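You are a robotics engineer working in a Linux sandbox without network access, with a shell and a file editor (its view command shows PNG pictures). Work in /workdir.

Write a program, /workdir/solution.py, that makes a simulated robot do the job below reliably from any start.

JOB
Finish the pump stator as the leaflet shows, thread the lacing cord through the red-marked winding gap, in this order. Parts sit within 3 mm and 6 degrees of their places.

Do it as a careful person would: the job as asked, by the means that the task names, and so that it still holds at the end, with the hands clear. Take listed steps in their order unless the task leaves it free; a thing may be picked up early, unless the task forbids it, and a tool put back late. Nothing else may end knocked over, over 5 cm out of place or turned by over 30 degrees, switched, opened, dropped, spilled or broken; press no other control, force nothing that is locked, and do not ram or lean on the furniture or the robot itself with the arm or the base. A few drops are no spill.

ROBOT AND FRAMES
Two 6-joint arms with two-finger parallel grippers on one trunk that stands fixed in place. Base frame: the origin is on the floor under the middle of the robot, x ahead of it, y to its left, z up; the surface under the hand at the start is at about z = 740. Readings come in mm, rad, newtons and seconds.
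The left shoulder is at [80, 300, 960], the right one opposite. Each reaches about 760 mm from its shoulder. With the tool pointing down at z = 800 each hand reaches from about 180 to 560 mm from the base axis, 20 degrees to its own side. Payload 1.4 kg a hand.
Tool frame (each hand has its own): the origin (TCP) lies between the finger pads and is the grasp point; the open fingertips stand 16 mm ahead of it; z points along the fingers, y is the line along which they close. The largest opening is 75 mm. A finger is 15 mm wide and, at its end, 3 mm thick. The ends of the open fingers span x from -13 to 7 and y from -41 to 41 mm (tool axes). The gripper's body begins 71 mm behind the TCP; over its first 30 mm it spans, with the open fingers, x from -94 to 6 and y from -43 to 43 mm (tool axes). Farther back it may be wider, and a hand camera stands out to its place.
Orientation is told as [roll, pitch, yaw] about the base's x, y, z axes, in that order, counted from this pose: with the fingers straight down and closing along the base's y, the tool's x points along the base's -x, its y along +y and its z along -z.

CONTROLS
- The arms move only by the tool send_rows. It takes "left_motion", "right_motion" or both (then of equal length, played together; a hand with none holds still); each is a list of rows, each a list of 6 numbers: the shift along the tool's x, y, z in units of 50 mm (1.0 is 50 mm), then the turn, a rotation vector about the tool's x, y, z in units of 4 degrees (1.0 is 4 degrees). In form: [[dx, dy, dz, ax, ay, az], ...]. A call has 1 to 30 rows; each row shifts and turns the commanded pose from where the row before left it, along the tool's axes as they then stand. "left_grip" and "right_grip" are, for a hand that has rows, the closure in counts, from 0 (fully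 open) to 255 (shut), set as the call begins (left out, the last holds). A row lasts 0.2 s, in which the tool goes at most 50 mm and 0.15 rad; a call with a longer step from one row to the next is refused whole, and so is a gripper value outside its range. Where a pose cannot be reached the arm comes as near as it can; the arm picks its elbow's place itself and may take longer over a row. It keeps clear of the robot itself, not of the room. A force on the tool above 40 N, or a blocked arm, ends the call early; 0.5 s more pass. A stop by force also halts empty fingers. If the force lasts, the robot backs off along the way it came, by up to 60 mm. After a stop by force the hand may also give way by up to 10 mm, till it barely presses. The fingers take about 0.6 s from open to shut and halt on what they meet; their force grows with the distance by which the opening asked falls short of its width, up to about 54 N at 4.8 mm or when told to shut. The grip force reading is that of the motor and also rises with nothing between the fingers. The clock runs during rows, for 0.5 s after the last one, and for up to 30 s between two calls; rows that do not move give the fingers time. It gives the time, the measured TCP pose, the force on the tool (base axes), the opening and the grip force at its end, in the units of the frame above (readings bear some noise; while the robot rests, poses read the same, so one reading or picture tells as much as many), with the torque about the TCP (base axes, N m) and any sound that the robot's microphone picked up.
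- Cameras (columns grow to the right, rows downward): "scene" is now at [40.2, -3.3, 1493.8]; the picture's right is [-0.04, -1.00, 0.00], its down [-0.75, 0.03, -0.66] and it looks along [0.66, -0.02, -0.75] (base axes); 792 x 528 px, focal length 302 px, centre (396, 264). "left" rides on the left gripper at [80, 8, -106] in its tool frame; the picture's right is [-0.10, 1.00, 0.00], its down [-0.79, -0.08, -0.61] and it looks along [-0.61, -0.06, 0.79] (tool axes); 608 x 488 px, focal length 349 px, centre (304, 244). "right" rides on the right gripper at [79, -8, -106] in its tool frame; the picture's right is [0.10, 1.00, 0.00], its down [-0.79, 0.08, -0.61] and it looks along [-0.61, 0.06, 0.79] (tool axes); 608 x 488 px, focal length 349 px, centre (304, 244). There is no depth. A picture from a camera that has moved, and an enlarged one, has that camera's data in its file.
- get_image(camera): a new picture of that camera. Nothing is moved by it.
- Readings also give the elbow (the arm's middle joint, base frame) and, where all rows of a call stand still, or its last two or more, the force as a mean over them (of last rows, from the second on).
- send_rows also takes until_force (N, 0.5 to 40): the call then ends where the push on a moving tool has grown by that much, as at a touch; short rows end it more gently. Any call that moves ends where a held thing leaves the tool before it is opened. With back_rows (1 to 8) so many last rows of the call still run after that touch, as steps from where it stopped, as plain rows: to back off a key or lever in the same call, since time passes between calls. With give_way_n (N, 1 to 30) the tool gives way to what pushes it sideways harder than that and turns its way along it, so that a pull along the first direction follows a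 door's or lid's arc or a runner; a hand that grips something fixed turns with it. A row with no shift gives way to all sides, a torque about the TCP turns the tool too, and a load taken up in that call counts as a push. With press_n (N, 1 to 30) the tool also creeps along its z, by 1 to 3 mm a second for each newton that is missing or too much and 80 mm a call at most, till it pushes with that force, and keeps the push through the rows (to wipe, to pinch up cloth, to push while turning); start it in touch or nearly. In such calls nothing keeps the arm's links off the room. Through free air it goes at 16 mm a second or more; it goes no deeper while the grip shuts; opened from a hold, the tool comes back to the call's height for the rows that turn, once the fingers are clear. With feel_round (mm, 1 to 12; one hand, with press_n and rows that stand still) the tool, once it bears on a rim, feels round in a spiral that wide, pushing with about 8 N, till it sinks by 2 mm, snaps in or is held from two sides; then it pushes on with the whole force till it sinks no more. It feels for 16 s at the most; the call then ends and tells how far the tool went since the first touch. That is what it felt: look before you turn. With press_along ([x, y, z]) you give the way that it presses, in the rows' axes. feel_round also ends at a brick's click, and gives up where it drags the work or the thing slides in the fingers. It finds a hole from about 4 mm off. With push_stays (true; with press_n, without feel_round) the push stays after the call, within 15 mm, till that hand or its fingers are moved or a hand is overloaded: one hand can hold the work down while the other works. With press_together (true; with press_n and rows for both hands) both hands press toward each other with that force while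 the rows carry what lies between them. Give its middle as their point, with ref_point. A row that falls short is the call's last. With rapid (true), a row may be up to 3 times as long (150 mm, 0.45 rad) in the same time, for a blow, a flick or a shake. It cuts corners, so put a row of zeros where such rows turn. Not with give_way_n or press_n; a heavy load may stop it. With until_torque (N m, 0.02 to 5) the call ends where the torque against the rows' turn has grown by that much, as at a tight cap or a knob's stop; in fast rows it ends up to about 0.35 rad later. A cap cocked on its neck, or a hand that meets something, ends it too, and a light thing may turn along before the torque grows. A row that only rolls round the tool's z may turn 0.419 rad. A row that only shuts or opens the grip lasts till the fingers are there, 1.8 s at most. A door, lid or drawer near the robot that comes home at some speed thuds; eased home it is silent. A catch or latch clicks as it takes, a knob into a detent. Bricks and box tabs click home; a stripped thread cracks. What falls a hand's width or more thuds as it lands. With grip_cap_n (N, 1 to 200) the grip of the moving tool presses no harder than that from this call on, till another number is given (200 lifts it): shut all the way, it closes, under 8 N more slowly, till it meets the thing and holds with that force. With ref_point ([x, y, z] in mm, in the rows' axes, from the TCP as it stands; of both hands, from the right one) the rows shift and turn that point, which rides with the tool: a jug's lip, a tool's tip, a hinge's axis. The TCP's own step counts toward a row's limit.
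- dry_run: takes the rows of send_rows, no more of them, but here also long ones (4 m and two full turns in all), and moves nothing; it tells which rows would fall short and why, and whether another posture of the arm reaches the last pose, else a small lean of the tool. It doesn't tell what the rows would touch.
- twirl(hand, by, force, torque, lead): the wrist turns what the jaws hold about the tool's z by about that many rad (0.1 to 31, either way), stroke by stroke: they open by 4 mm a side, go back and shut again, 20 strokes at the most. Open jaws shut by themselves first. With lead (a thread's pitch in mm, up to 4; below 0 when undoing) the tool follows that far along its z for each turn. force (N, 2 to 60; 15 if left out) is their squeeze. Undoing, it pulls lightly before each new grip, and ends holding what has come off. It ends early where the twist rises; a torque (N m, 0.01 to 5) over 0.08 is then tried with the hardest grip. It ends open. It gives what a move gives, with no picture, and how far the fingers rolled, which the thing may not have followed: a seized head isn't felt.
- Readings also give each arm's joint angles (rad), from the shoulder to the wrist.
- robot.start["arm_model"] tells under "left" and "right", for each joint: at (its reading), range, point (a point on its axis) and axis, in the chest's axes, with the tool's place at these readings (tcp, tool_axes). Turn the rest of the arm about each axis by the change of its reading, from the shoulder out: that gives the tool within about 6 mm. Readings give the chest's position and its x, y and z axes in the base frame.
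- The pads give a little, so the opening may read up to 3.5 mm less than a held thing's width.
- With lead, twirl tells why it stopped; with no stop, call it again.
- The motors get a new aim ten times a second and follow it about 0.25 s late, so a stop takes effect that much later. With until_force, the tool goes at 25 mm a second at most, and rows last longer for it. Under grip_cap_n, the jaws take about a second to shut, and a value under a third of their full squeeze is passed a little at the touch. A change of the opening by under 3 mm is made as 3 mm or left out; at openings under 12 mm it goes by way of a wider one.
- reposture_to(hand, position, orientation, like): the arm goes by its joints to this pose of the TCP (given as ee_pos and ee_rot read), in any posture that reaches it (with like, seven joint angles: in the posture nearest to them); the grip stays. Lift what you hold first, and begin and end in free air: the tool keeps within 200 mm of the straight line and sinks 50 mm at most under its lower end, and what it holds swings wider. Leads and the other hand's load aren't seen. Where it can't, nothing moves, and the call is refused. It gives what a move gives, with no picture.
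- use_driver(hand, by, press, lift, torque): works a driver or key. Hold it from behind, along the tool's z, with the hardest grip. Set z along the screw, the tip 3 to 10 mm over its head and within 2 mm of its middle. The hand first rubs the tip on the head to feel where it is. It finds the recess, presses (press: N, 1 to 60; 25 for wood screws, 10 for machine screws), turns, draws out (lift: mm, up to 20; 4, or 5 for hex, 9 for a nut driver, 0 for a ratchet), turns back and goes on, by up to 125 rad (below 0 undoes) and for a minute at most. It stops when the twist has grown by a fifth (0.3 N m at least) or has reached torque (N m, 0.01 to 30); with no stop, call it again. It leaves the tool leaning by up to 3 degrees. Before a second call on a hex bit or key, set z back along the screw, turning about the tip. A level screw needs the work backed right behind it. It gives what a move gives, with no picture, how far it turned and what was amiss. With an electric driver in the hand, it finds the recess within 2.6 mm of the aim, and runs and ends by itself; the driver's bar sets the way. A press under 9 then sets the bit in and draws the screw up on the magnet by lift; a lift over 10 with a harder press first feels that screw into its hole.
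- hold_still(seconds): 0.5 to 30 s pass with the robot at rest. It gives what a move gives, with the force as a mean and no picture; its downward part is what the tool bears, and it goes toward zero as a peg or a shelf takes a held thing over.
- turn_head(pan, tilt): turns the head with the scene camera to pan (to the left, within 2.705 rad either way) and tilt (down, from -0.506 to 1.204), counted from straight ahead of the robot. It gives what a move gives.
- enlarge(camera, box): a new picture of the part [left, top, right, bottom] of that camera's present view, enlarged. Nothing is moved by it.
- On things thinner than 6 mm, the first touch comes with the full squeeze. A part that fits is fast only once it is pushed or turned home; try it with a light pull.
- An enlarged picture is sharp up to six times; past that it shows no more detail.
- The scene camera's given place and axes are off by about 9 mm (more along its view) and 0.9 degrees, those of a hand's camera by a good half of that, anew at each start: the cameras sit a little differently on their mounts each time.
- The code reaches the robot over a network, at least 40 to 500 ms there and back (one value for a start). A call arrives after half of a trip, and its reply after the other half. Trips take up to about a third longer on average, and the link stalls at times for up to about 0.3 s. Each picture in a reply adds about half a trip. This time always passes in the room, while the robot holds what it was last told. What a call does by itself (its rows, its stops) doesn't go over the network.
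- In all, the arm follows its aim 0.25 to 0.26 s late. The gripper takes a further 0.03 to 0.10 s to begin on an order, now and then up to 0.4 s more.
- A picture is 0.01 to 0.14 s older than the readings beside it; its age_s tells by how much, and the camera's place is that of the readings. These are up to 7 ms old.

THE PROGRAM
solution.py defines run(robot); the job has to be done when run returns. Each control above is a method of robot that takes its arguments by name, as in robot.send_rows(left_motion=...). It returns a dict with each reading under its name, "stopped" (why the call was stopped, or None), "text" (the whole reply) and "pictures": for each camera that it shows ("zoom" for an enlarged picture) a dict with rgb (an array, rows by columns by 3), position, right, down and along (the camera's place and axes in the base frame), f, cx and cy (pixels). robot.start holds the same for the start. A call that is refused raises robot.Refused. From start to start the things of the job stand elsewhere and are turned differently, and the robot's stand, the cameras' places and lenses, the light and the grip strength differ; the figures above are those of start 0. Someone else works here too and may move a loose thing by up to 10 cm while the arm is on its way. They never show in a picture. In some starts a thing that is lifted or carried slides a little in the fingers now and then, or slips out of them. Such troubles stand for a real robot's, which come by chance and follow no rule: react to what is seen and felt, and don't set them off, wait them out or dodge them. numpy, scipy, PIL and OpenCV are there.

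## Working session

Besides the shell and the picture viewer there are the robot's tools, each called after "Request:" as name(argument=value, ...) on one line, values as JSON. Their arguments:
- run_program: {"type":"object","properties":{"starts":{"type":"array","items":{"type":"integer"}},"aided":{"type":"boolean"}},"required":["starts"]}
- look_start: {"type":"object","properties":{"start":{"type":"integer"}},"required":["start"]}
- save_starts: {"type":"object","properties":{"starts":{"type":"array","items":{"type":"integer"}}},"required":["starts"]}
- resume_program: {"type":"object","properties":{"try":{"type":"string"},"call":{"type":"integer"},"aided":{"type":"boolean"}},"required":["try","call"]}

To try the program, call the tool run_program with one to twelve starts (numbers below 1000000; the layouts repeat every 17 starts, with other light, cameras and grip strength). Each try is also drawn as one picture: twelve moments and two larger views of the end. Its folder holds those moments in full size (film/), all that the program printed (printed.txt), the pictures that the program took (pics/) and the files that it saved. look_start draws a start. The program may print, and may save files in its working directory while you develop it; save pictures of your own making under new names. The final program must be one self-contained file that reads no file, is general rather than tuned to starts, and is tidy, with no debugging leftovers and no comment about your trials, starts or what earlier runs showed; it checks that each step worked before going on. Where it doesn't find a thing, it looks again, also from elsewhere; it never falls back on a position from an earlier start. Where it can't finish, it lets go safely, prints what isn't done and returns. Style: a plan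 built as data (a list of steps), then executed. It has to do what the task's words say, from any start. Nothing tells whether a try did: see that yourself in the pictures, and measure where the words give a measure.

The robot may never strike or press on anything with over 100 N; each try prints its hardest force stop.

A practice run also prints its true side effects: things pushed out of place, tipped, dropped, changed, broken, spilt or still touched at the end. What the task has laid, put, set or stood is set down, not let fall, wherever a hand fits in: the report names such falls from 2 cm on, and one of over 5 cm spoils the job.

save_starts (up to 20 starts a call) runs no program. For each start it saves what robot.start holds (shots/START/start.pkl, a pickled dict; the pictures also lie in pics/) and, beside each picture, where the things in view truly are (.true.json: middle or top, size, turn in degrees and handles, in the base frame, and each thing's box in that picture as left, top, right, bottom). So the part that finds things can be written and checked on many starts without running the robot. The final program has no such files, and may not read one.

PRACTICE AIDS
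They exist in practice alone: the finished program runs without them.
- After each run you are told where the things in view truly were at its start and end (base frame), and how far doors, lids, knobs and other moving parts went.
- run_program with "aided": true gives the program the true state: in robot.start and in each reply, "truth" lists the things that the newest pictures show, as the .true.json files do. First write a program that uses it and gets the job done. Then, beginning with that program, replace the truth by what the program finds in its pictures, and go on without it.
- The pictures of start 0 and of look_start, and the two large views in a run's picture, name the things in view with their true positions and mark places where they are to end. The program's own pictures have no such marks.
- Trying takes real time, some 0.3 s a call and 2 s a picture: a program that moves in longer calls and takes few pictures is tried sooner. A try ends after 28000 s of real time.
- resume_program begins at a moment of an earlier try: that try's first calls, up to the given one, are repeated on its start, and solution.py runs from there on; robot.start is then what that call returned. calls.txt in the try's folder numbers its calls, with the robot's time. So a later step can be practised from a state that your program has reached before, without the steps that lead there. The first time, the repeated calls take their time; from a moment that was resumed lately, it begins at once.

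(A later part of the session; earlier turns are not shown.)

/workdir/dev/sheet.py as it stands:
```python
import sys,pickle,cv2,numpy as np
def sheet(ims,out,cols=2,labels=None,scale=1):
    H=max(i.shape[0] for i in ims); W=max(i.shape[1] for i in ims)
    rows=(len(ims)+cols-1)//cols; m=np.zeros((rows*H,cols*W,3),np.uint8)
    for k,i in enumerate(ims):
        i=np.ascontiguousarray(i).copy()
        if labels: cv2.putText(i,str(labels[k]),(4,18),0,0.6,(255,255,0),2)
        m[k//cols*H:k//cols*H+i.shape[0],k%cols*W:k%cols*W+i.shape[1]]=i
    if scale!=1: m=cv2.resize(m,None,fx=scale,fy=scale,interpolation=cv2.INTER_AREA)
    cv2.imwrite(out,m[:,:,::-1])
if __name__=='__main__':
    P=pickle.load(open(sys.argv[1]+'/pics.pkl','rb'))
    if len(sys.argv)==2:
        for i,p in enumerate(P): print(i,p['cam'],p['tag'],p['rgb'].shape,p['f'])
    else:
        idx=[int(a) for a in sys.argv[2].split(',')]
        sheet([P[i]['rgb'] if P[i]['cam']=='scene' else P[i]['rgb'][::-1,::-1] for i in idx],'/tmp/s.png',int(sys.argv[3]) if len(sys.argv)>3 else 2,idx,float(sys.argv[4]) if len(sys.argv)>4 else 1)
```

```bash
cd /workdir/dev; cat work.py devlog.py e8.py e10.py off.py ov.py py; ls /workdir
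```

```text
from grips import *

# ---------------------------------------------------------------- handling parts


class Hands(Planner):
    DRIFT = np.diag(spread(0.8, 0.4) ** 2)
    SNUG = np.r_[1.2, 0.4, 1.2, np.radians([1, 2, 1])]
    SLID = np.r_[5, 0.4, 5, np.radians([1.5, 10, 1.5])]

    def look_at(self, arm, part, doubt, tries=1):
        """Find a part in a hand's own picture, as that arm's readings place it."""
        stray = np.sqrt(np.diag(doubt)[:3].max())
        view = self.screen(self.photo(arm, part.centre, part.LENGTH + 25 + 5 * stray), part)
        fit = locate(part, [view], part.T, doubt, tries)
        log("look", arm.name, part.NAME, fit.share, fit.count, twist_to(part.T, fit.T),
            np.sqrt(np.diag(fit.covariance))[:3] if fit.count else None, view=view, items=[(part, fit.T)])
        if fit.share < 0.55 or fit.count < 15:
            return None
        part.T = fit.T
        return fit

    def settle(self, arm, goal, tolerance, tries=5):
        """Bring the tool to the goal by its readings."""
        arm.glide(goal)
        for _ in range(tries):
            miss = twist_to(arm.tool, goal)
            log("settle", miss)
            if np.linalg.norm(miss[:3] * (1, 1, 0.7)) < tolerance:
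                break
            arm.glide(nudged(arm.aim, miss * (0.8, 0.8, 0.8, 0, 0, 0)))

    def lookout(self, arm, part, tool, opening):
        """A posture near this hold from which the part is seen from another side."""
        for side, up in ((70, 35), (-70, 35), (40, 35), (-40, 35), (70, 0), (-70, 0), (0, 35)):
            T = shift(Z * up) @ tool @ shift(0, side, -self.BACK_OFF - 10)
            joints = arm.joints_for(T)
            if arm.spare(T) > 6 and self.clearance(arm, joints, opening) > 14 and (
                    not arm.partner.held or self.elbow_room(arm, joints) > 20):
                return joints
        return arm.joints_for(tool @ shift(-Z * self.BACK_OFF))

    def grasp(self, arm, part, hold, doubt):
        """Steer the open hand onto a part by its own pictures, and shut it."""
        opening = hold.width + self.GAPE
        self.travel(arm, self.lookout(arm, part, part.T @ hold.T, opening), opening)
        fit = self.look_at(arm, part, np.diag(doubt ** 2), 8)
        if not fit:
            raise Trouble(f"the {part.NAME} is not where it was")
        self.travel(arm, arm.joints_for(part.T @ hold.T @ shift(-Z * self.BACK_OFF)))
        self.settle(arm, part.T @ hold.T @ shift(-Z * 14), 2.5)
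        self.look_at(arm, part, fit.covariance + 2 * self.DRIFT, 3)
        self.settle(arm, part.T @ hold.T, 1.2)
        astray = twist_to(HERE, inv(part.T @ hold.T) @ arm.tool)
        arm.rest(5, opening=0)
        log("closed", arm.opening, astray, arm.force)
        if not -3.5 < arm.opening - hold.width < 2:
            raise Trouble(f"the fingers missed the {part.NAME}")
        arm.keep(part, Hold(hold.T @ nudged(HERE, astray * (1, 0, 1, 0, 1, 0)), hold.width))

    def fit_held(self, arm, view):
        """Find the held part in its own hand's picture; True if it has slid in the fingers."""
        part, tool = arm.held, view.T @ inv(arm.mount)
        prior = tool @ inv(arm.hold.T)
        lever = leverage(tool, prior[:3, 3])
        snug, slid = (lever @ np.diag(doubt ** 2) @ lever.T for doubt in (self.SNUG, self.SLID))
        self.screen(view, part)
        fit = refine(part, [view], tool @ arm.in_hand, snug, (8, 5, 3, 2), prior)
        other = locate(part, [view], prior, slid, 8, 2)
        moved_on = other.share > fit.share + 0.08 and other.count > fit.count + 6
        log("held", part.NAME, fit.share, fit.count, twist_to(HERE, inv(prior) @ fit.T), "| wide", other.share, other.count,
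            twist_to(HERE, inv(prior) @ other.T), "SLID" * int(moved_on), view=view, items=[(part, (other if moved_on else fit).T)])
        if moved_on:
            fit, arm.hold = other, Hold(inv(other.T) @ tool, arm.hold.width)
        if fit.share < 0.3:
            raise Trouble(f"the {part.NAME} is not in the fingers")
        arm.in_hand, part.T = inv(tool) @ fit.T, fit.T
        return moved_on

    def inspect(self, arm):
        part = arm.held
        part.T = arm.tool @ arm.in_hand
        self.fit_held(arm, self.photo(arm, part.centre, part.LENGTH + 40))

    def pick(self, chain):
        (arm, hold), part = chain.links[0], chain.part
        self.travel(arm.partner, self.parked(arm.partner))
        part.T = chain.start
        self.grasp(arm, part, hold, np.r_[7, 7, 2.5, np.radians([2, 2, 2])])
        arm.glide(shift(Z * 40) @ arm.aim, 6)
        self.inspect(arm)

    def hand_over(self, chain):
        (giver, given), (taker, taken) = chain.links[:2]
        part = giver.held
        self.travel(giver, giver.joints_for(self.meeting(giver, given, taken)))
        part.T = giver.tool @ giver.in_hand
        checkpoint(self, "meeting")
        self.grasp(taker, part, taken, spread(4, 2))
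        giver.let_go(self.GAPE)
        giver.glide(giver.aim @ shift(-Z * (self.BACK_OFF + 10)))
        self.inspect(taker)

    def measure(self, arm, seat, span=125):
        """Set the held part's pose right by one picture of it with the stator."""
        part = arm.held
        part.T = arm.tool @ arm.in_hand
        view = self.photo(arm, (part.centre + seat.T[:3, 3] + Z * seat.stroke) / 2, span)
        sighted = self.sight_stator(view, 4 if arm.trimmed else 16)
        slid = self.fit_held(arm, view)
        return sighted, slid

    def lower(self, arm, goal, step, force=3.5, steer=0.6):
        """Lead the held part down to the goal by the readings; False if it bears on something first."""
        part = arm.held
        for _ in range(20):
            part.T = arm.tool @ arm.in_hand
            miss = twist_to(part.T, goal)
            log("  lower", miss[:3] @ goal[:3, :3], "lag", twist_to(arm.aim, arm.tool)[:3], arm.force)
            if miss[2] > -1.2:
                return True
            if arm.force[2] > force:
                return False
            turning = miss[3:] * (np.linalg.norm(miss[3:]) > np.radians(1))
            change = np.r_[steer * miss[:2], max(miss[2], min(miss[2] / 2, -2.5), -step), steer * turning]
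            if not arm.glide(nudged(part.T, change) @ inv(part.T) @ arm.aim, pause=2):
                return False
        return False

    def insert(self, chain, seat):
        arm = chain.links[0][0]
        part = arm.held

        def over(lift):
            return shift(Z * lift) @ chain.way

        def at():
            offset = twist_to(over(seat.stroke), part.T)
            return np.r_[offset[:3] @ seat.T[:3, :3], offset[3:] @ seat.T[:3, :3]]

        self.travel(arm.partner, self.parked(arm.partner))
        self.travel(arm, arm.joints_for(over(seat.stroke + self.APPROACH) @ inv(arm.in_hand)))
        checkpoint(self, "approach")
        self.measure(arm, seat, 200)
        log("AT", at())
        self.lower(arm, over(seat.stroke + self.HOVER), 14)
        entry = max(seat.stroke - 8, chain.lift)
        for stray in (0, 0, 1, -1, 2, -2):
            aside = shift(stray * unit((part.centre - arm.camera[:3, 3]) * (1, 1, 0)))
            self.measure(arm, seat)
            log("AT", at())
            self.lower(arm, aside @ over(seat.stroke + 4), 3)
            self.measure(arm, seat)
            log("AT", at())
            checkpoint(self, "mouth")
            self.lower(arm, aside @ over(entry), 3)
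            log("ENTRY", at())
            if at()[2] < -3:
                break
            arm.glide(shift(Z * 18) @ arm.aim, 5)
        else:
            raise Trouble(f"the {part.NAME} would not go in")
        self.lower(arm, over(chain.lift), 7, 6, 0.2)
        log("RELEASE", at())
        checkpoint(self, "release")
        log("before", view=self.photo(arm, part.centre, 100), items=[(part, part.T)])
        arm.let_go(5)
        part.T, part.seated = seat.T, True
        arm.glide(shift(Z * (seat.stroke + 25 - chain.lift)) @ arm.aim, 6)
        view = self.photo(arm, apply(seat.T, Z * part.LENGTH), 150)
        self.sight_stator(view, 6)
        fit = refine(part, [self.screen(view, part)], seat.T, spread(2, 3))
        log("SEATED", fit.share, fit.count, twist_to(HERE, inv(seat.T) @ fit.T), view=view, items=[(part, fit.T)])
        log_truth(part.NAME)

    def place(self, seat):
        for _ in range(8):
            holder = next((arm for arm in self.arms if arm.held), None)
            chain = self.chain(seat, [part for part in self.parts if isinstance(part, seat.kind) and not part.seated], holder)
            if not holder:
                self.pick(chain)
            elif len(chain.links) > 1:
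                self.hand_over(chain)
            else:
                return self.insert(chain, seat)
"""development logging: log() prints to log.txt and keeps overlays"""
import builtins,time,os,pickle,cv2,numpy as np
import vision
np.set_printoptions(precision=2,suppress=True,linewidth=200)
T0=time.time(); N=[0]; STATE={}
def fmt(a):
    if isinstance(a,(float,np.floating)): return f'{a:.2f}'
    if isinstance(a,np.ndarray) and a.shape==(6,) and STATE.get('deg',True): return str(np.r_[a[:3],np.degrees(a[3:])])
    return str(a).replace('np.float64','').replace('np.float32','').replace('array','')
def overlay(view,items):
    im=view.rgb.copy()
    for shape,T in items:
        e=vision.seen_edges(shape,T,view)
        if len(e)==0: continue
        e=vision.moved(T,e); px,n,_=vision.image_edges(view,e); off,st=vision.seek_edges(view,e,2.5)
        for p,o,s in zip(px,off,st):
            cv2.circle(im,(int(round(p[0])),int(round(p[1]))),1,(0,255,0) if s>0.2 and abs(o)<1.2 else (255,0,255),-1)
    return im[::-1,::-1] if view.size[0]<700 else im
def log(*a,view=None,items=()):
    tag=''
    if view is not None and not STATE.get('offline'):
        os.makedirs('ov',exist_ok=True); N[0]+=1; tag=f'[ov{N[0]}]'
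        cv2.imwrite(f'ov/{N[0]:03d}.jpg',overlay(view,items)[:,:,::-1])
        pickle.dump(dict(png=cv2.imencode('.png',view.rgb)[1],f=view.f,centre=view.centre,T=view.T,items=[(type(s).__name__,T) for s,T in items]),open(f'ov/{N[0]:03d}.pkl','wb'))
    line=f"{time.time()-T0:5.0f} c{STATE.get('calls',0)} t{STATE.get('time',0):.0f} "+' '.join(fmt(x) for x in a)+' '+tag
    if STATE.get('offline'): print(line)
    else:
        with open('log.txt','a') as f: f.write(line+'\n')
builtins.log=log
class Spy:
    """counts calls, keeps the truth"""
    def __init__(s,robot):
        s.r=robot; s.start=robot.start; s.Refused=robot.Refused; s.truth=robot.start.get('truth')
        log('wall clock',time.time())
    def __getattr__(s,name):
        def call(**k):
            r=getattr(s.r,name)(**k); STATE['calls']=STATE.get('calls',0)+1
            if 'time' in r: STATE['time']=r['time']
            if r.get('truth'): s.truth=STATE['truth']=r['truth']
            if r.get('stopped'): log('STOPPED',r['stopped'])
            snd=[l for l in r.get('text','').split('\n') if 'sound' in l or 'heard' in l or 'short' in l]
            if snd: log('TEXT',snd)
            return r
        return call
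import copy
def checkpoint(b,tag=''):
    """save the program's state beside the number of calls made"""
    if STATE.get('offline'): return
    holders=[b]+b.arms; robot=b.robot
    for h in holders: h.robot=None
    try:
        os.makedirs('cp',exist_ok=True); pickle.dump(b,open(f"cp/{STATE['calls']}.pkl",'wb'))
    finally:
        for h in holders: h.robot=robot
    log('CHECKPOINT',STATE['calls'],tag)
builtins.checkpoint=checkpoint
def restore(robot,run,call,cls=None):
    b=pickle.load(open(f'/workdir/runs/{run}/cp/{call}.pkl','rb')); STATE['calls']=call
    if cls: b.__class__=cls
    for h in [b]+b.arms: h.robot=robot
    for a in b.arms:
        if not hasattr(a,'trimming'): a.trimming,a.trimmed=np.eye(4),False
    for p in b.parts: p.__dict__={**type(p)(p.T).__dict__,**p.__dict__}
    return b
def load(run,k):
    d=pickle.load(open(f'/workdir/runs/{run}/ov/{k:03d}.pkl','rb'))
    rgb=cv2.imdecode(d['png'],1); T=d['T']
    v=vision.View(dict(rgb=rgb,f=d['f'],cx=d['centre'][0]+.5,cy=d['centre'][1]+.5,right=T[:3,0],down=T[:3,1],along=T[:3,2],position=T[:3,3]))
    v.items=d['items']; return v

def log_truth(name):
    for t in STATE.get('truth',[]) if isinstance(STATE.get('truth',[]),list) else STATE['truth']['things']:
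        if name.split()[-1] in t['name'] and t.get('centre',[0,0,0])[2]>795 or 'bodkin' in name and 'bodkin' in t['name']:
            log('TRUTH',t['name'],t.get('centre'),'yaw',t.get('yaw'),'tilt',t.get('tilt'),t.get('foot_top_z'))
builtins.log_truth=log_truth
import devlog
from work import *
def setup(robot,cls):
    b=cls(robot)
    for arm in b.arms:
        ok=b.find_mount(arm)
        arm.follow(arm.swing(arm.told,b.parked(arm)))
        if not ok: b.find_mount(arm)
    assert b.find_stator()
    b.survey({BlueSleeve:1,YellowSleeve:1,RedSleeve:1,Separator:3,Wedge:6})
    for arm in b.arms[::-1]:
        b.calibrate(arm); log('offsets',list(np.degrees(arm.offsets).round(2)),arm.linkage.root[:3,3])
        if arm.name=='right': b.travel(arm,b.parked(arm))
    checkpoint(b,'setup')
    return b
def run(robot):
    robot=devlog.Spy(robot); b=devlog.restore(robot,'012_start0',29); arm,other=b.arms
    seat=WedgeSeat(-33.75); H=pinch(59,0,55,5)
    part=min([p for p in b.parts if isinstance(p,Wedge)],key=lambda p:p.T[1,3])
    b.post(other,arm,arm.joints_for(seat.above(56)@H),seat.above(51)[:3,3],0)
    b.travel(arm,arm.joints_for(shift(Z*12)@part.T@H@shift(-Z*30)),22)
    part.T=b.look_at(arm,part,spread(6,2),8).T
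    b.settle(arm,part.T@H@shift(-Z*10),1.5)
    part.T=b.look_at(arm,part,spread(2,1.5)).T
    b.settle(arm,part.T@H)
    part.T=b.look_at(arm,part,spread(1.5,1.5)).T
    log('miss',twist_to(arm.tool,part.T@H))
    arm.rest(5,opening=0); log('closed',arm.opening,twist_to(arm.aim,arm.tool),arm.force)
    part.T=b.look_at(arm,part,spread(1.5,1.5)).T
    arm.held,arm.in_hand=part,inv(arm.tool)@part.T
    for k in range(4):
        arm.glide(shift(Z*8)@arm.aim,4); log('lift',arm.opening,twist_to(arm.aim,arm.tool),arm.force)
    part.T=arm.tool@arm.in_hand
    part.T=b.look_at(arm,part,spread(1.5,2)).T; arm.in_hand=inv(arm.tool)@part.T
    log('in hand vs plan',twist_to(HERE,H@arm.in_hand))
    checkpoint(b,'lifted')
    b.travel(arm,arm.joints_for(shift(-8*seat.T[:3,0])@seat.above(95)@inv(arm.in_hand)))
    arm.glide(shift(-2*seat.T[:3,0])@seat.above(60)@inv(arm.in_hand),6)
    point=seat.above(51)[:3,3]
    for lift in (57,55,55):
        b.measure(arm,point,spread(1.5,2)); miss=twist_to(part.T,seat.above(lift)); log('MISS',miss,part.T[2,3])
        arm.glide(seat.above(lift)@inv(part.T)@arm.aim,3)
    checkpoint(b,'hover')
    b.measure(arm,point,spread(1.5,2)); log('MISS',twist_to(part.T,seat.above(55)))
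    for k in range(3):
        arm.glide(shift(-Z*3)@arm.aim,2); log('down',twist_to(arm.aim,arm.tool),arm.force)
    b.measure(arm,point,spread(1.5,2)); log('AT',twist_to(seat.above(51),part.T))
    checkpoint(b,'tried')
    if part.T[2,3]<-1.5:
        for k in range(5):
            arm.glide(shift(-Z*4)@arm.aim,2); lag=twist_to(arm.aim,arm.tool); log('down',lag,arm.force)
            if lag[2]>7: break
        b.measure(arm,point,spread(1.5,2)); log('AT',twist_to(seat.above(51),part.T))
        arm.rest(4,opening=15); arm.held=None
        arm.glide(shift(Z*10)@arm.aim@shift(-Z*20))
        v=b.photo(other,point,100); log('after',view=v)
        checkpoint(b,'released')
import devlog,traceback
from e8 import *
def run(robot):
    robot=devlog.Spy(robot); b=setup(robot,Hands)
    seats=[separator_seat(a) for a in Stator.POCKETS]+[sleeve_seat(k) for k in (RedSleeve,YellowSleeve,BlueSleeve)]
    for seat in seats:
        log('=====',seat.name)
        try: b.place(seat)
        except Trouble as e:
            log('TROUBLE',e); return
        checkpoint(b,'placed')
import devlog,pickle,time
devlog.STATE['offline']=True
from grips import *
class R: pass
def bench(S,cls=Planner):
    r=R(); r.start=pickle.load(open('/workdir/shots/0/start.pkl','rb'))
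    b=cls(r); b.calibration.move_base(shift(-S[0]+5,-S[1]+5,-835))
    for k in range(6): b.parts.append(Wedge(shift(-49,140+36*k,-87)))
    for k in range(3): b.parts.append(Separator(shift(-69,-245-48*k,-83)))
    for k,c in enumerate((BlueSleeve,RedSleeve,YellowSleeve)): b.parts.append(c(shift(-70,-390-37*k,-75)))
    b.racks=[(np.r_[p.T[:2,3],BENCH+p.RACK/2],np.array([25,28,p.RACK/2])) for p in b.parts]
    for a in b.arms: a.read=b.parked(a).copy(); a.told=a.read.copy()
    return b
LAY=[(600,50),(550,50),(550,0),(600,0),(550,100),(500,150),(550,-50),(600,-50)]
def describe(kind,h):
    T=h.T; tip=apply(T,(0,0,16)); return f"[tip {tip.round(0)} z {T[:3,2].round(2)} x {T[:3,0].round(1)}]"
if __name__=='__main__':
  import sys
  devlog.builtins.log=lambda *a,**k: None
  for i in map(int,sys.argv[1].split(',')):
    S=LAY[i]; b=bench(S); print(S)
    seats=[wedge_seat(a) for a in Stator.OPEN_SLOTS[3:]]+[separator_seat(a) for a in eval(sys.argv[2])]+[sleeve_seat(k) for k in (RedSleeve,YellowSleeve,BlueSleeve)]
    loose=list(b.parts)
    for seat in seats:
        t=time.time()
        try:
            c=b.chain(seat,[p for p in loose if isinstance(p,seat.kind)]); links,part=c.links,c.part
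            d=(b.delivery_cost(*links[-1],seat,c.way,None)[0],c.way,c.lift); H=holds_for(seat.kind)
            gaps=[round(b.finger_gap(a,h,a2,h2)) for (a,h),(a2,h2) in zip(links,links[1:])]
            tool=shift(Z*d[2])@d[1]@links[-1][1].T; arm=links[-1][0]
            print(f'{seat.name:34} y={part.T[1,3]:.0f}',[(a.name[0],H.index(h)) for a,h in links],gaps,f'cost {d[0]:.0f} lift {d[2]:.0f} lean {apart(d[1],seat.T)[1]:.0f} tilt {np.degrees(np.arccos(-links[-1][1].T[2,2])):.0f} gap {b.room_at(arm,tool,links[-1][1].width+3,part):.1f} spare {arm.spare(tool):.0f}  {time.time()-t:.1f}s')
        except Trouble as e:
            print(seat.name,e,f'{time.time()-t:.1f}s'); part=[p for p in loose if isinstance(p,seat.kind)][0]
        loose.remove(part); part.T=seat.T
import sys,cv2
from sheet import sheet
run=sys.argv[1]; idx=[int(a) for a in sys.argv[2].split(',')]
sheet([cv2.imread(f'/workdir/runs/{run}/ov/{i:03d}.jpg')[:,:,::-1] for i in idx],'/tmp/s.png',int(sys.argv[3]) if len(sys.argv)>3 else 2,idx,float(sys.argv[4]) if len(sys.argv)>4 else 1)
#!/bin/bash
OMP_NUM_THREADS=1 PYTHONPATH=/workdir/dev:$PYTHONPATH exec python3 "$@"
dev
pics
runs
shots
solution.py
start0
```

```bash
cd /workdir; grep -v 'settle\|  lower\|CHECK' runs/017_start0/log.txt | cut -c6-170 | sed -n '/red sleeve on/,$p'
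```

```text
 c161 t315 ===== red sleeve on its lead 
 c161 t315 chain 3.49 [('right', 6)] 3.00 
 c163 t323 look right red sleeve 0.93 64 [ 6.76 -8.02 -3.   -0.63  0.63  0.37] [3.61 1.54 0.58] [ov51]
 c166 t327 look right red sleeve 0.54 41 [-9.89  6.13  1.63 -0.91 -0.78  0.55] [1.74 0.3  0.28] [ov52]
 c168 t331 closed 6.20 [-1.07  0.25 -0.21 -0.23 -0.18 -0.16] [-0.75  0.4   0.65] 
 c170 t334 held red sleeve 0.90 65 [-1.21  1.93  0.69  1.41  0.55  0.76] | wide 0.84 61 [-3.36  1.69  1.1   1.27 -0.45  1.08]  [ov53]
 c170 t334 chain 1.07 [('right', 40)] 3.00 
 c172 t341 stator right 0.00 0 [0. 0. 0. 0. 0. 0.] [ov54]
 c172 t341 held red sleeve 0.89 64 [-0.92  1.64  0.73  1.45  0.47  0.44] | wide 0.95 69 [-6.74  1.01  1.6   0.81  2.68  0.68]  [ov55]
 c172 t341 AT [ 0.77  1.33 41.04  0.07 -0.17 -0.07] 
 c177 t347 stator right 0.96 46 [ 2.79 -1.03  0.48  0.03  0.   -0.09] [ov56]
 c177 t347 held red sleeve 0.89 64 [-0.48  1.77  0.66  1.53  0.14  0.49] | wide 0.93 69 [-6.58  0.95  1.63  0.67  1.28  0.73]  [ov57]
 c177 t347 AT [ 0.27 -0.03 10.55  0.26  0.01 -0.19] 
 c181 t353 stator right 0.97 59 [ 2.85 -0.82  0.81  0.03 -0.07 -0.12] [ov58]
 c181 t353 held red sleeve 0.86 62 [-0.3   1.88  0.62  1.6   0.    0.52] | wide 0.93 69 [-6.69  0.93  1.57  0.57  1.72  0.88]  [ov59]
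 c181 t353 AT [-0.27  2.66  1.37  0.3  -0.09 -0.05] 
 c187 t362 ENTRY [-0.33  0.12 -8.32  0.13 -0.52 -0.06] 
 c195 t372 RELEASE [  0.1    0.03 -50.66   0.06  -0.61  -0.17] 
 c196 t372 before [ov60]
 c199 t378 stator right 0.88 21 [-0.59  0.3  -0.31 -0.03 -0.05  0.03] [ov61]
 c199 t378 SEATED 0.56 14 [-0.13 -0.99  0.92  1.4  -0.2  -0.01] [ov62]
 c199 t378 TRUTH red lead sleeve [613.0, 98.0, 889.0] yaw -60.00 tilt 0 [866.0, 911.0] 
 c199 t378 ===== yellow sleeve on its lead 
 c199 t378 chain 3.56 [('right', 7)] 3.00 
 c201 t388 look right yellow sleeve 0.80 52 [ 4.15 -1.73 -1.78 -1.12 -0.08  0.1 ] [4.19 0.86 0.37] [ov63]
 c204 t394 look right yellow sleeve 0.56 46 [-9.1  -0.31  0.45 -0.22  0.94  0.34] [1.56 1.15 0.44] [ov64]
 c206 t398 closed 6.20 [-1.25  0.18 -0.1  -0.08 -0.28  0.09] [-0.59  0.11  0.27] 
 c208 t400 held yellow sleeve 0.59 42 [ 1.03 -0.01  0.59  0.   -0.59 -0.01] | wide 0.81 57 [ 7.14  0.78  0.41  0.75 -5.73  0.2 ] SLID [ov65]
 c208 t400 chain 1.18 [('right', 40)] 3.00 
 c210 t408 stator right 0.00 0 [0. 0. 0. 0. 0. 0.] [ov66]
 c210 t408 held yellow sleeve 0.94 66 [-0.01 -0.04 -0.09  0.03  0.07 -0.06] | wide 0.94 65 [ 0.18 -0.02 -0.14  0.01  0.37 -0.06]  [ov67]
 c210 t408 AT [ 0.09 -0.27 42.88 -0.   -0.17 -0.  ] 
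 c215 t414 stator right 0.93 42 [ 1.74  0.76  0.12 -0.05 -0.01 -0.01] [ov68]
 c215 t414 held yellow sleeve 0.94 66 [ 0.17  0.1   0.07  0.17 -0.02 -0.05] | wide 0.91 63 [-1.98  0.03  0.34  0.08  3.23 -0.13]  [ov69]
 c215 t414 AT [ 0.24  0.15 10.66  0.66  0.07  0.  ] 
 c220 t420 stator right 0.96 51 [ 1.43  0.58  0.38  0.02  0.17 -0.08] [ov70]
 c220 t420 held yellow sleeve 0.94 65 [ 0.25  0.12  0.01  0.19 -0.07 -0.06] | wide 0.94 65 [-0.4   0.11  0.07  0.16  2.22 -0.07]  [ov71]
 c220 t420 AT [-0.36  1.62  4.35  0.27 -0.09  0.06] 
 c226 t430 ENTRY [ 0.71  0.36 -8.13  0.13 -0.21  0.13] 
 c237 t444 RELEASE [ -3.83  -1.6  -60.49  -0.4    0.09  -0.47] 
 c238 t444 before [ov72]
 c241 t450 stator right 0.94 58 [-1.43  1.28  0.78 -0.04 -0.07  0.08] [ov73]
 c241 t450 SEATED 0.45 39 [-1.08 -2.36  0.39  0.12  0.04 -0.03] [ov74]
 c241 t450 ===== blue sleeve on its lead 
 c241 t450 chain 2.07 [('right', 15)] 3.00 
 c243 t459 look right blue sleeve 1.00 76 [-4.36 -9.76 -2.92  0.09  1.16  0.36] [0.33 2.71 0.6 ] [ov75]
 c246 t464 look right blue sleeve 1.00 79 [ 1.41  1.79  0.05 -0.16  0.12 -0.12] [0.78 1.25 0.14] [ov76]
 c249 t470 closed 5.90 [-1.53 -0.23 -0.25  0.63 -0.43 -0.41] [-0.43  0.23  0.45] 
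 c251 t472 held blue sleeve 0.78 56 [ 0.34 -1.51 -0.07 -1.03 -0.11  0.53] | wide 0.95 73 [ 0.23 -1.54 -1.37 -1.18  1.45  0.8 ] SLID [ov77]
 c251 t472 chain 1.30 [('right', 40)] 3.00 
 c253 t480 stator right 0.00 0 [0. 0. 0. 0. 0. 0.] [ov78]
 c253 t480 held blue sleeve 0.95 71 [-0.43  0.63 -0.35  0.54  0.24 -0.13] | wide 1.00 75 [-6.3   0.33 -1.99  0.26  3.66 -0.  ]  [ov79]
 c253 t480 AT [ 4.34 -4.7  45.48 -0.67  0.19 -0.57] 
 c274 t507 stator right 1.00 29 [ 0.22  1.72  0.32 -0.01  0.03  0.14] [ov80]
 c274 t507 held blue sleeve 0.95 71 [-0.39  0.79 -0.41  0.64  0.14 -0.2 ] | wide 0.95 71 [-4.34  0.46 -1.55  0.38  1.73 -0.09]  [ov81]
 c274 t507 AT [ 6.56 -5.81 21.05 -0.31  0.08  0.6 ] 
 c295 t534 stator right 0.00 0 [0. 0. 0. 0. 0. 0.] [ov82]
 c295 t534 held blue sleeve 0.93 70 [-0.57  0.65 -0.38  0.48  0.29 -0.2 ] | wide 0.99 74 [-4.56  0.44 -1.56  0.38  2.28 -0.07]  [ov83]
 c295 t534 AT [ 6.81 -6.99 58.53 -0.58 -0.57  0.86] 
 c309 t552 TEXT ['right hand out of reach, approached as far as the arm can: row 1 (row 1: the arm is stretched; short by 5.0 mm and 0.0 rad)'] 
 c315 t560 ENTRY [ 6.58 -2.26 95.15 -0.36 -0.25  0.91] 
 c317 t562 stator right 0.00 0 [0. 0. 0. 0. 0. 0.] [ov84]
 c317 t562 held blue sleeve 0.93 68 [-0.52  0.69 -0.31  0.54  0.27 -0.18] | wide 0.95 71 [-4.37  0.46 -1.48  0.4   1.96 -0.06]  [ov85]
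 c317 t562 AT [  5.07   7.47 108.47  -0.2   -0.16   1.09] 
 c338 t589 stator right 0.00 0 [0. 0. 0. 0. 0. 0.] [ov86]
 c338 t589 held blue sleeve 0.85 62 [-0.46  0.74 -0.25  0.62  0.28 -0.16] | wide 0.95 71 [-4.52  0.47 -1.48  0.4   2.19 -0.06] SLID [ov87]
 c338 t589 AT [ 5.49 -5.1  96.85 -2.16 -1.17  0.99] 
 c358 t616 ENTRY [ 4.92  0.56 87.21 -0.46 -0.32  0.75] 
 c360 t618 stator right 0.00 0 [0. 0. 0. 0. 0. 0.] [ov88]
 c360 t618 held blue sleeve 0.95 71 [-0.01 -0.13  0.61  0.02  0.18  0.16] | wide 0.95 71 [ 1.98  0.03  1.26  0.14 -0.57  0.16]  [ov89]
 c360 t618 AT [ 6.71  8.46 97.34 -0.44 -0.5   1.78] 
 c381 t644 stator right 0.00 0 [0. 0. 0. 0. 0. 0.] [ov90]
 c381 t644 held blue sleeve 0.96 69 [-0.74 -0.12  0.41  0.    0.57  0.1 ] | wide 0.96 72 [-0.99 -0.13  0.32 -0.01  0.47  0.18]  [ov91]
 c381 t644 AT [ 5.39 -5.2  88.93 -1.9  -0.55  0.65] 
 c401 t671 ENTRY [ 1.49  0.08 92.12 -1.39 -0.27  0.61] 
 c403 t673 stator right 0.00 0 [0. 0. 0. 0. 0. 0.] [ov92]
 c403 t673 held blue sleeve 0.95 69 [-0.65 -0.16  0.48 -0.02  0.53  0.12] | wide 0.95 69 [-0.02 -0.07  0.6   0.01 -0.61  0.12]  [ov93]
 c403 t673 AT [ 3.88 10.37 89.4   0.5  -0.05  0.71] 
 c424 t700 stator right 0.00 0 [0. 0. 0. 0. 0. 0.] [ov94]
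 c424 t700 held blue sleeve 0.95 69 [-0.78 -0.16  0.46  0.02  0.64  0.14] | wide 0.96 72 [-0.85 -0.11  0.34 -0.03  0.22  0.14]  [ov95]
 c424 t700 AT [ 2.29  0.03 86.51 -0.71 -0.36  1.11] 
 c444 t726 ENTRY [ 1.86  0.71 79.19  0.14 -0.23  0.96] 
 c446 t729 stator right 0.00 0 [0. 0. 0. 0. 0. 0.] [ov96]
 c446 t729 held blue sleeve 0.88 64 [-0.74 -0.22  0.54 -0.15  0.56  0.07] | wide 0.91 68 [-1.1  -0.21  0.28 -0.23 -0.42 -0.01]  [ov97]
 c446 t729 AT [ 2.74  8.51 78.15  1.48  0.02  1.68] 
 c467 t755 stator right 0.00 0 [0. 0. 0. 0. 0. 0.] [ov98]
 c467 t755 held blue sleeve 0.93 68 [-0.76 -0.19  0.53  0.03  0.67  0.2 ] | wide 0.97 73 [-0.94 -0.12  0.32 -0.    0.29  0.18]  [ov99]
 c467 t755 AT [ 1.71  1.22 94.64 -1.55 -0.32  0.94] 
 c487 t782 ENTRY [ 4.01 -1.91 76.43 -0.16 -0.47  0.92] 
 c489 t784 stator right 0.00 0 [0. 0. 0. 0. 0. 0.] [ov100]
 c489 t784 held blue sleeve 0.86 63 [-0.74 -0.22  0.56  0.01  0.68  0.22] | wide 0.95 69 [-0.31 -0.08  0.5   0.   -0.28  0.11]  [ov101]
 c489 t784 AT [ 3.01  5.07 91.53 -0.67 -0.16  1.18] 
 c510 t811 stator right 0.00 0 [0. 0. 0. 0. 0. 0.] [ov102]
 c510 t811 held blue sleeve 0.82 60 [-0.7  -0.2   0.58  0.05  0.68  0.24] | wide 0.95 70 [-0.51 -0.12  0.43 -0.04 -0.25  0.12] SLID [ov103]
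 c510 t811 AT [ 0.06  1.89 86.59  0.33  0.45  0.64] 
 c530 t837 ENTRY [ 3.04 -1.97 85.94 -0.22 -0.25  0.99] 
 c531 t840 TROUBLE the blue sleeve would not go in 
```

```bash
cd /workdir; python3 dev/ov.py 017_start0 51,52,53,54,55,56,57,58,59,60,61,62 4 0.7; ls runs/017_start0; ls runs/017_start0/film
```

```text
calls.txt
cp
film
film.png
log.txt
ov
pics
printed.txt
solution.py
00_0s.png
01_26s.png
02_81s.png
03_112s.png
04_159s.png
05_201s.png
06_286s.png
07_359s.png
08_495s.png
09_612s.png
10_794s.png
11_840s.png
```

View /tmp/s.png

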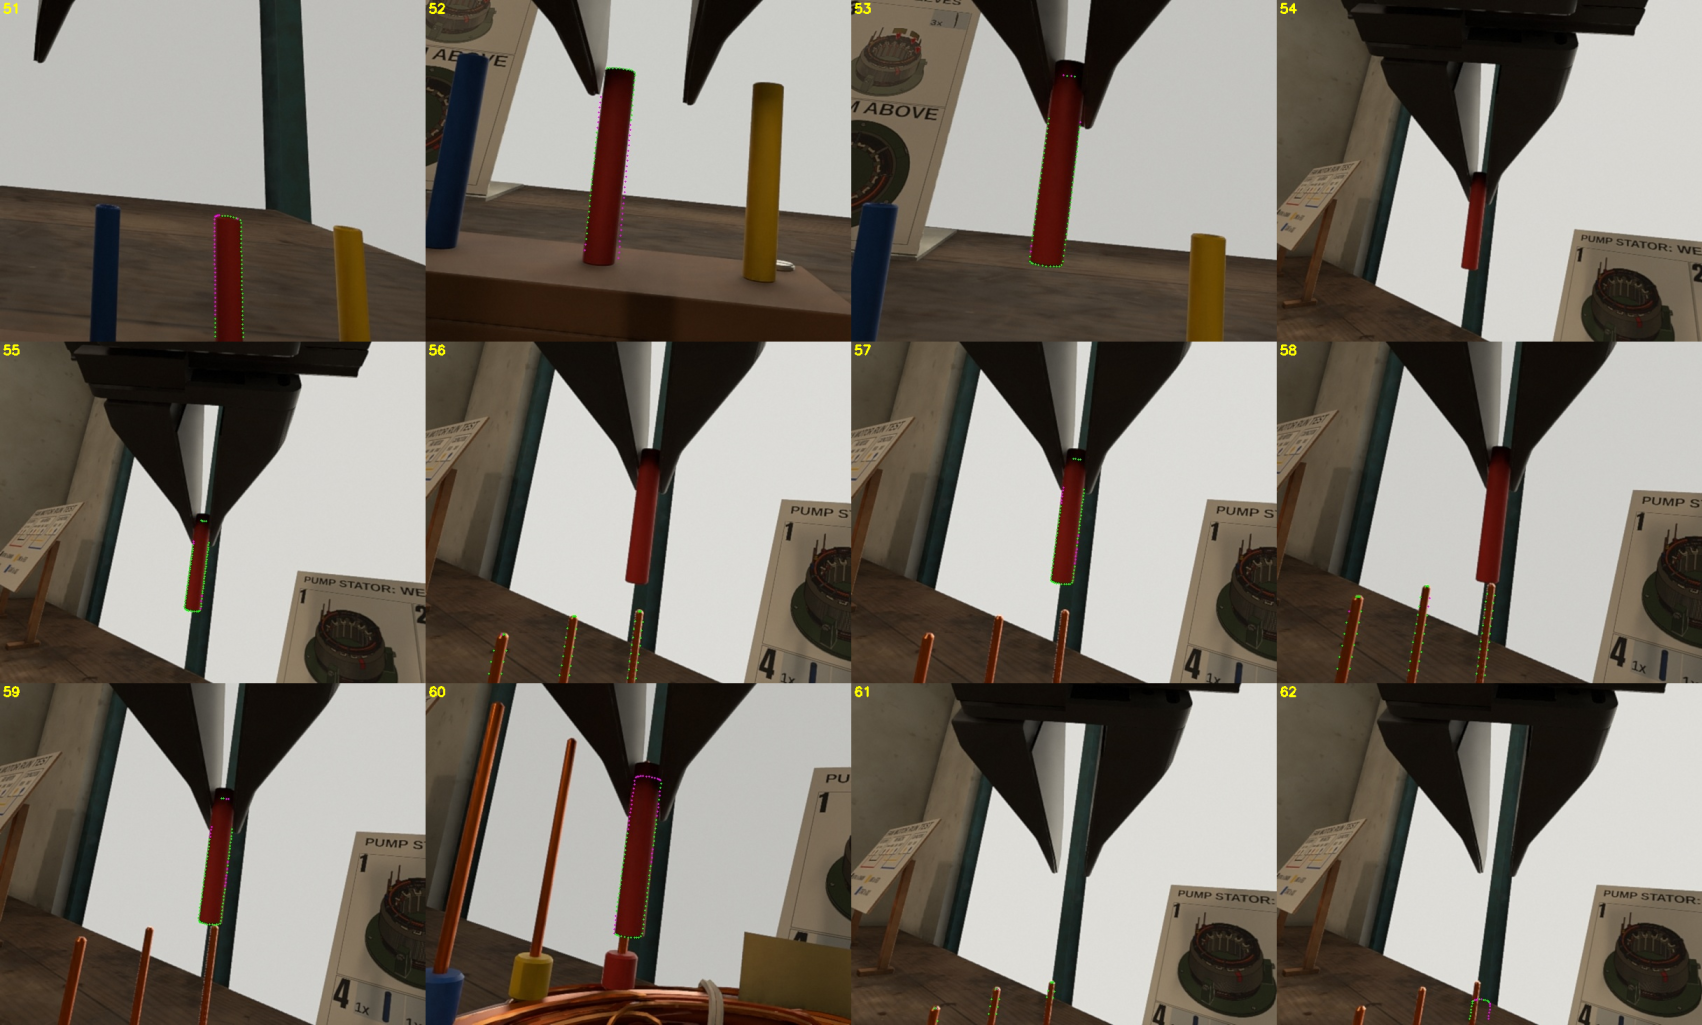

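```bash
cd /workdir; for r in 017_start18 017_start24; do echo == $r; grep -v 'settle\|  lower\|CHECK' runs/$r/log.txt | cut -c1-150 | sed -n '/=====/,$p' | grep '=====\|TRUTH\|RELEASE\|ENTRY\|SEATED\|TROUBLE\|closed\|STOPPED\|chain\|before'; done; tail -3 runs/017_start0/calls.txt | cut -c1-200
```

```text
== 017_start18
  139 c30 t92 ===== phase separator at 22.5 degrees 
  140 c30 t92 chain 17.95 [('left', 68)] 3.00 
  166 c40 t113 closed 0.00 [-1.04  0.32  0.03  0.28 -0.3   0.09] [-0.7   0.77  0.66] 
  174 c42 t115 chain 13.34 [('left', 144)] 3.00 
  235 c58 t140 ENTRY [ 0.28 -0.35 -6.99 -0.23 -0.95  0.15] 
  267 c69 t154 RELEASE [-0.2  -1.63 -8.51 -1.41 -0.26 -0.57] 
  268 c70 t154 before [ov21]
  275 c73 t158 SEATED 0.41 19 [ 1.87  0.27 -0.04 -0.16  1.07 -0.1 ] [ov23]
  275 c73 t158 TRUTH phase separator [602.0, 68.0, 868.0] yaw -68.00 tilt 10 [853.0, 882.0] 
  275 c73 t158 ===== phase separator at -22.5 degrees 
  277 c73 t158 chain 13.64 [('right', 21)] 3.00 
  306 c82 t181 closed 0.00 [ 0.38 -0.74 -0.74 -0.06  0.42 -0.35] [ 0.37 -0.68  0.76] 
  314 c84 t184 chain 0.55 [('right', 144)] 3.00 
  370 c101 t208 ENTRY [ 0.64  1.55 -0.11  0.46 -0.66  0.03] 
  411 c114 t225 ENTRY [ 2.11  2.34 -1.18  1.01 -0.73 -0.01] 
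  432 c120 t233 ENTRY [ -1.01  -2.56 -11.2   -0.84   0.96  -0.27] 
  432 c120 t233 RELEASE [ -1.01  -2.56 -11.2   -0.84   0.96  -0.27] 
  433 c121 t233 before [ov41]
  441 c124 t238 SEATED 0.89 86 [ 0.53  0.42  1.65  0.37  0.02 -0.59] [ov43]
  441 c124 t238 TRUTH phase separator [602.0, 68.0, 868.0] yaw -68.00 tilt 10 [853.0, 882.0] 
  441 c124 t238 TRUTH phase separator [600.0, 24.0, 867.0] yaw -113.00 tilt 0 [853.0, 881.0] 
  441 c124 t238 ===== phase separator at -67.5 degrees 
  441 c124 t238 chain 1.83 [('right', 11)] 3.00 
  462 c134 t256 closed 0.30 [0.61 0.47 0.84 0.27 0.35 0.12] [-0.33  0.13  0.45] 
  469 c136 t258 chain 0.00 [('right', 144)] 3.00 
  528 c155 t286 ENTRY [ 0.06 -0.23 -7.88  0.19  0.01 -0.21] 
  531 c156 t287 RELEASE [  0.03   0.43 -10.08   0.19   0.01  -0.33] 
  531 c157 t287 before [ov53]
  538 c160 t292 SEATED 0.72 78 [ 0.4   0.87  1.41 -0.89  0.13  0.48] [ov55]
  538 c160 t292 TRUTH phase separator [602.0, 68.0, 868.0] yaw -68.00 tilt 10 [853.0, 882.0] 
  538 c160 t292 TRUTH phase separator [569.0, -9.0, 868.0] yaw -156.00 tilt 0 [854.0, 882.0] 
  538 c160 t292 TRUTH phase separator [600.0, 24.0, 867.0] yaw -113.00 tilt 0 [853.0, 881.0] 
  538 c160 t292 ===== red sleeve on its lead 
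  540 c160 t292 chain 1.98 [('right', 15)] 3.00 
  563 c169 t312 closed 6.00 [-1.09 -0.26  0.22 -0.14  0.07  0.3 ] [-0.98  0.39  1.37] 
  569 c171 t314 chain 0.37 [('right', 40)] 3.00 
  627 c190 t343 ENTRY [ 1.46 -0.65 -7.57 -0.37 -0.85  0.1 ] 
  659 c201 t356 RELEASE [  1.74  -1.67 -51.99  -0.51  -0.97  -0.11] 
  659 c202 t356 before [ov65]
  667 c205 t362 SEATED 0.60 59 [-0.2  -0.54 -0.75 -0.19 -0.34 -0.02] [ov67]
  667 c205 t362 TRUTH red lead sleeve [571.0, 106.0, 896.0] yaw -27.00 tilt 0 [873.0, 918.0] 
  667 c205 t362 ===== yellow sleeve on its lead 
  670 c205 t362 chain 2.01 [('right', 15)] 3.00 
  712 c222 t394 closed 6.00 [ 2.25  1.33  0.58 -4.16  3.7   5.25] [-0.64  0.7   0.62] 
  723 c224 t397 chain 4.13 [('right', 40)] 3.00 
  764 c231 t416 ENTRY [-38.05  10.39 -33.33   1.84   1.94  -3.87] 
  767 c232 t418 RELEASE [-59.08  10.15 -63.47   1.34   2.25  -6.2 ] 
  768 c233 t418 before [ov77]
  774 c236 t424 SEATED 0.40 39 [ 0.92  3.15 -0.09  0.29 -0.06  0.03] [ov79]
  774 c236 t424 TRUTH red lead sleeve [571.0, 106.0, 896.0] yaw -27.00 tilt 0 [873.0, 918.0] 
  774 c236 t424 TRUTH yellow lead sleeve [532.0, 42.0, 805.0] yaw 51.00 tilt 0 [782.0, 827.0] 
  774 c236 t424 ===== blue sleeve on its lead 
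  775 c236 t424 chain 0.00 [('right', 3)] 3.00 
  783 c238 t430 TROUBLE the blue sleeve is not where it was 
== 017_start24
  129 c29 t86 ===== phase separator at 22.5 degrees 
  129 c29 t86 chain 1.93 [('left', 55)] 3.00 
  150 c39 t104 closed 0.60 [-0.44  0.37  0.35 -0.26 -0.12 -0.06] [ 1.   -0.69  0.05] 
  157 c41 t106 chain 0.17 [('left', 144)] 3.00 
  210 c59 t132 ENTRY [-0.05 -0.07 -7.75 -0.68 -0.07  0.33] 
  213 c60 t133 RELEASE [-0.37 -0.7  -9.95 -0.74 -0.16  0.28] 
  214 c61 t133 before [ov21]
  221 c64 t137 SEATED 0.82 79 [ 0.61 -0.99  1.11  0.74 -0.06 -0.45] [ov23]
  221 c64 t137 TRUTH phase separator [550.0, 167.0, 868.0] yaw -68.00 tilt 0 [854.0, 882.0] 
  221 c64 t137 ===== phase separator at -22.5 degrees 
  225 c64 t137 chain 35.62 [('left', 67), ('right', 32)] 3.00 
  248 c72 t156 closed 0.30 [-0.49  0.67 -0.27  0.2  -0.12  0.32] [ 0.5  -0.11  0.15] 
  256 c74 t159 chain 32.42 [('left', 144), ('right', 32)] 3.00 
  303 c86 t182 closed 0.00 [-0.48 -0.32  0.24  0.07 -0.05  0.02] [ 0.43 -0.33  0.25] 
  311 c89 t186 chain 0.00 [('right', 144)] 3.00 
  371 c106 t214 ENTRY [-0.04 -0.15 -8.   -0.1   0.4  -0.34] 
  374 c107 t216 RELEASE [ -0.25  -0.24 -10.68  -0.1    0.4   -0.34] 
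  375 c108 t216 before [ov36]
  381 c111 t220 SEATED 1.00 61 [ 0.01  0.06  0.73  0.39  0.15 -0.9 ] [ov38]
  381 c111 t220 TRUTH phase separator [550.0, 167.0, 868.0] yaw -68.00 tilt 0 [854.0, 882.0] 
  381 c111 t220 TRUTH phase separator [550.0, 123.0, 868.0] yaw -112.00 tilt 0 [853.0, 882.0] 
  381 c111 t220 ===== phase separator at -67.5 degrees 
  381 c111 t220 chain 1.63 [('right', 12)] 3.00 
  403 c120 t236 closed 0.60 [-0.16  0.22 -0.29  0.51  0.32 -0.11] [ 0.19 -0.21  0.18] 
  410 c122 t239 chain 0.00 [('right', 144)] 3.00 
  457 c138 t262 ENTRY [  0.31  -0.47 -10.01   0.13   0.25   0.29] 
  457 c138 t262 RELEASE [  0.31  -0.47 -10.01   0.13   0.25   0.29] 
  458 c139 t262 before [ov48]
  464 c142 t266 SEATED 0.87 81 [ 0.27  0.23  0.71  0.04 -0.08 -1.83] [ov50]
  464 c142 t266 TRUTH phase separator [550.0, 167.0, 868.0] yaw -68.00 tilt 0 [854.0, 882.0] 
  464 c142 t266 TRUTH phase separator [550.0, 123.0, 868.0] yaw -112.00 tilt 0 [853.0, 882.0] 
  464 c142 t266 TRUTH phase separator [517.0, 90.0, 868.0] yaw -159.00 tilt 0 [853.0, 882.0] 
  464 c142 t266 ===== red sleeve on its lead 
  466 c142 t266 chain 2.15 [('left', 4)] 3.00 
  510 c154 t297 closed 6.00 [ 0.96 -0.36  0.09  0.07 -0.06 -0.01] [-2.69  3.86  0.35] 
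  518 c156 t300 chain 0.00 [('left', 40)] 3.00 
  568 c173 t326 ENTRY [ 0.72  0.22 -7.17 -0.12  0.12 -0.1 ] 
  585 c181 t336 RELEASE [ -0.38   0.36 -52.19  -0.21   0.12  -0.13] 
  586 c182 t336 before [ov60]
  593 c185 t341 SEATED 0.39 11 [-0.22  0.53 -0.34 -0.91 -0.4   0.  ] [ov62]
  593 c185 t341 ===== yellow sleeve on its lead 
  599 c185 t341 chain 3.36 [('left', 6)] 3.00 
  610 c187 t353 TROUBLE the yellow sleeve is not where it was 
529 836.1 s send_rows
530 837.4 s send_rows
531 839.5 s send_rows
```

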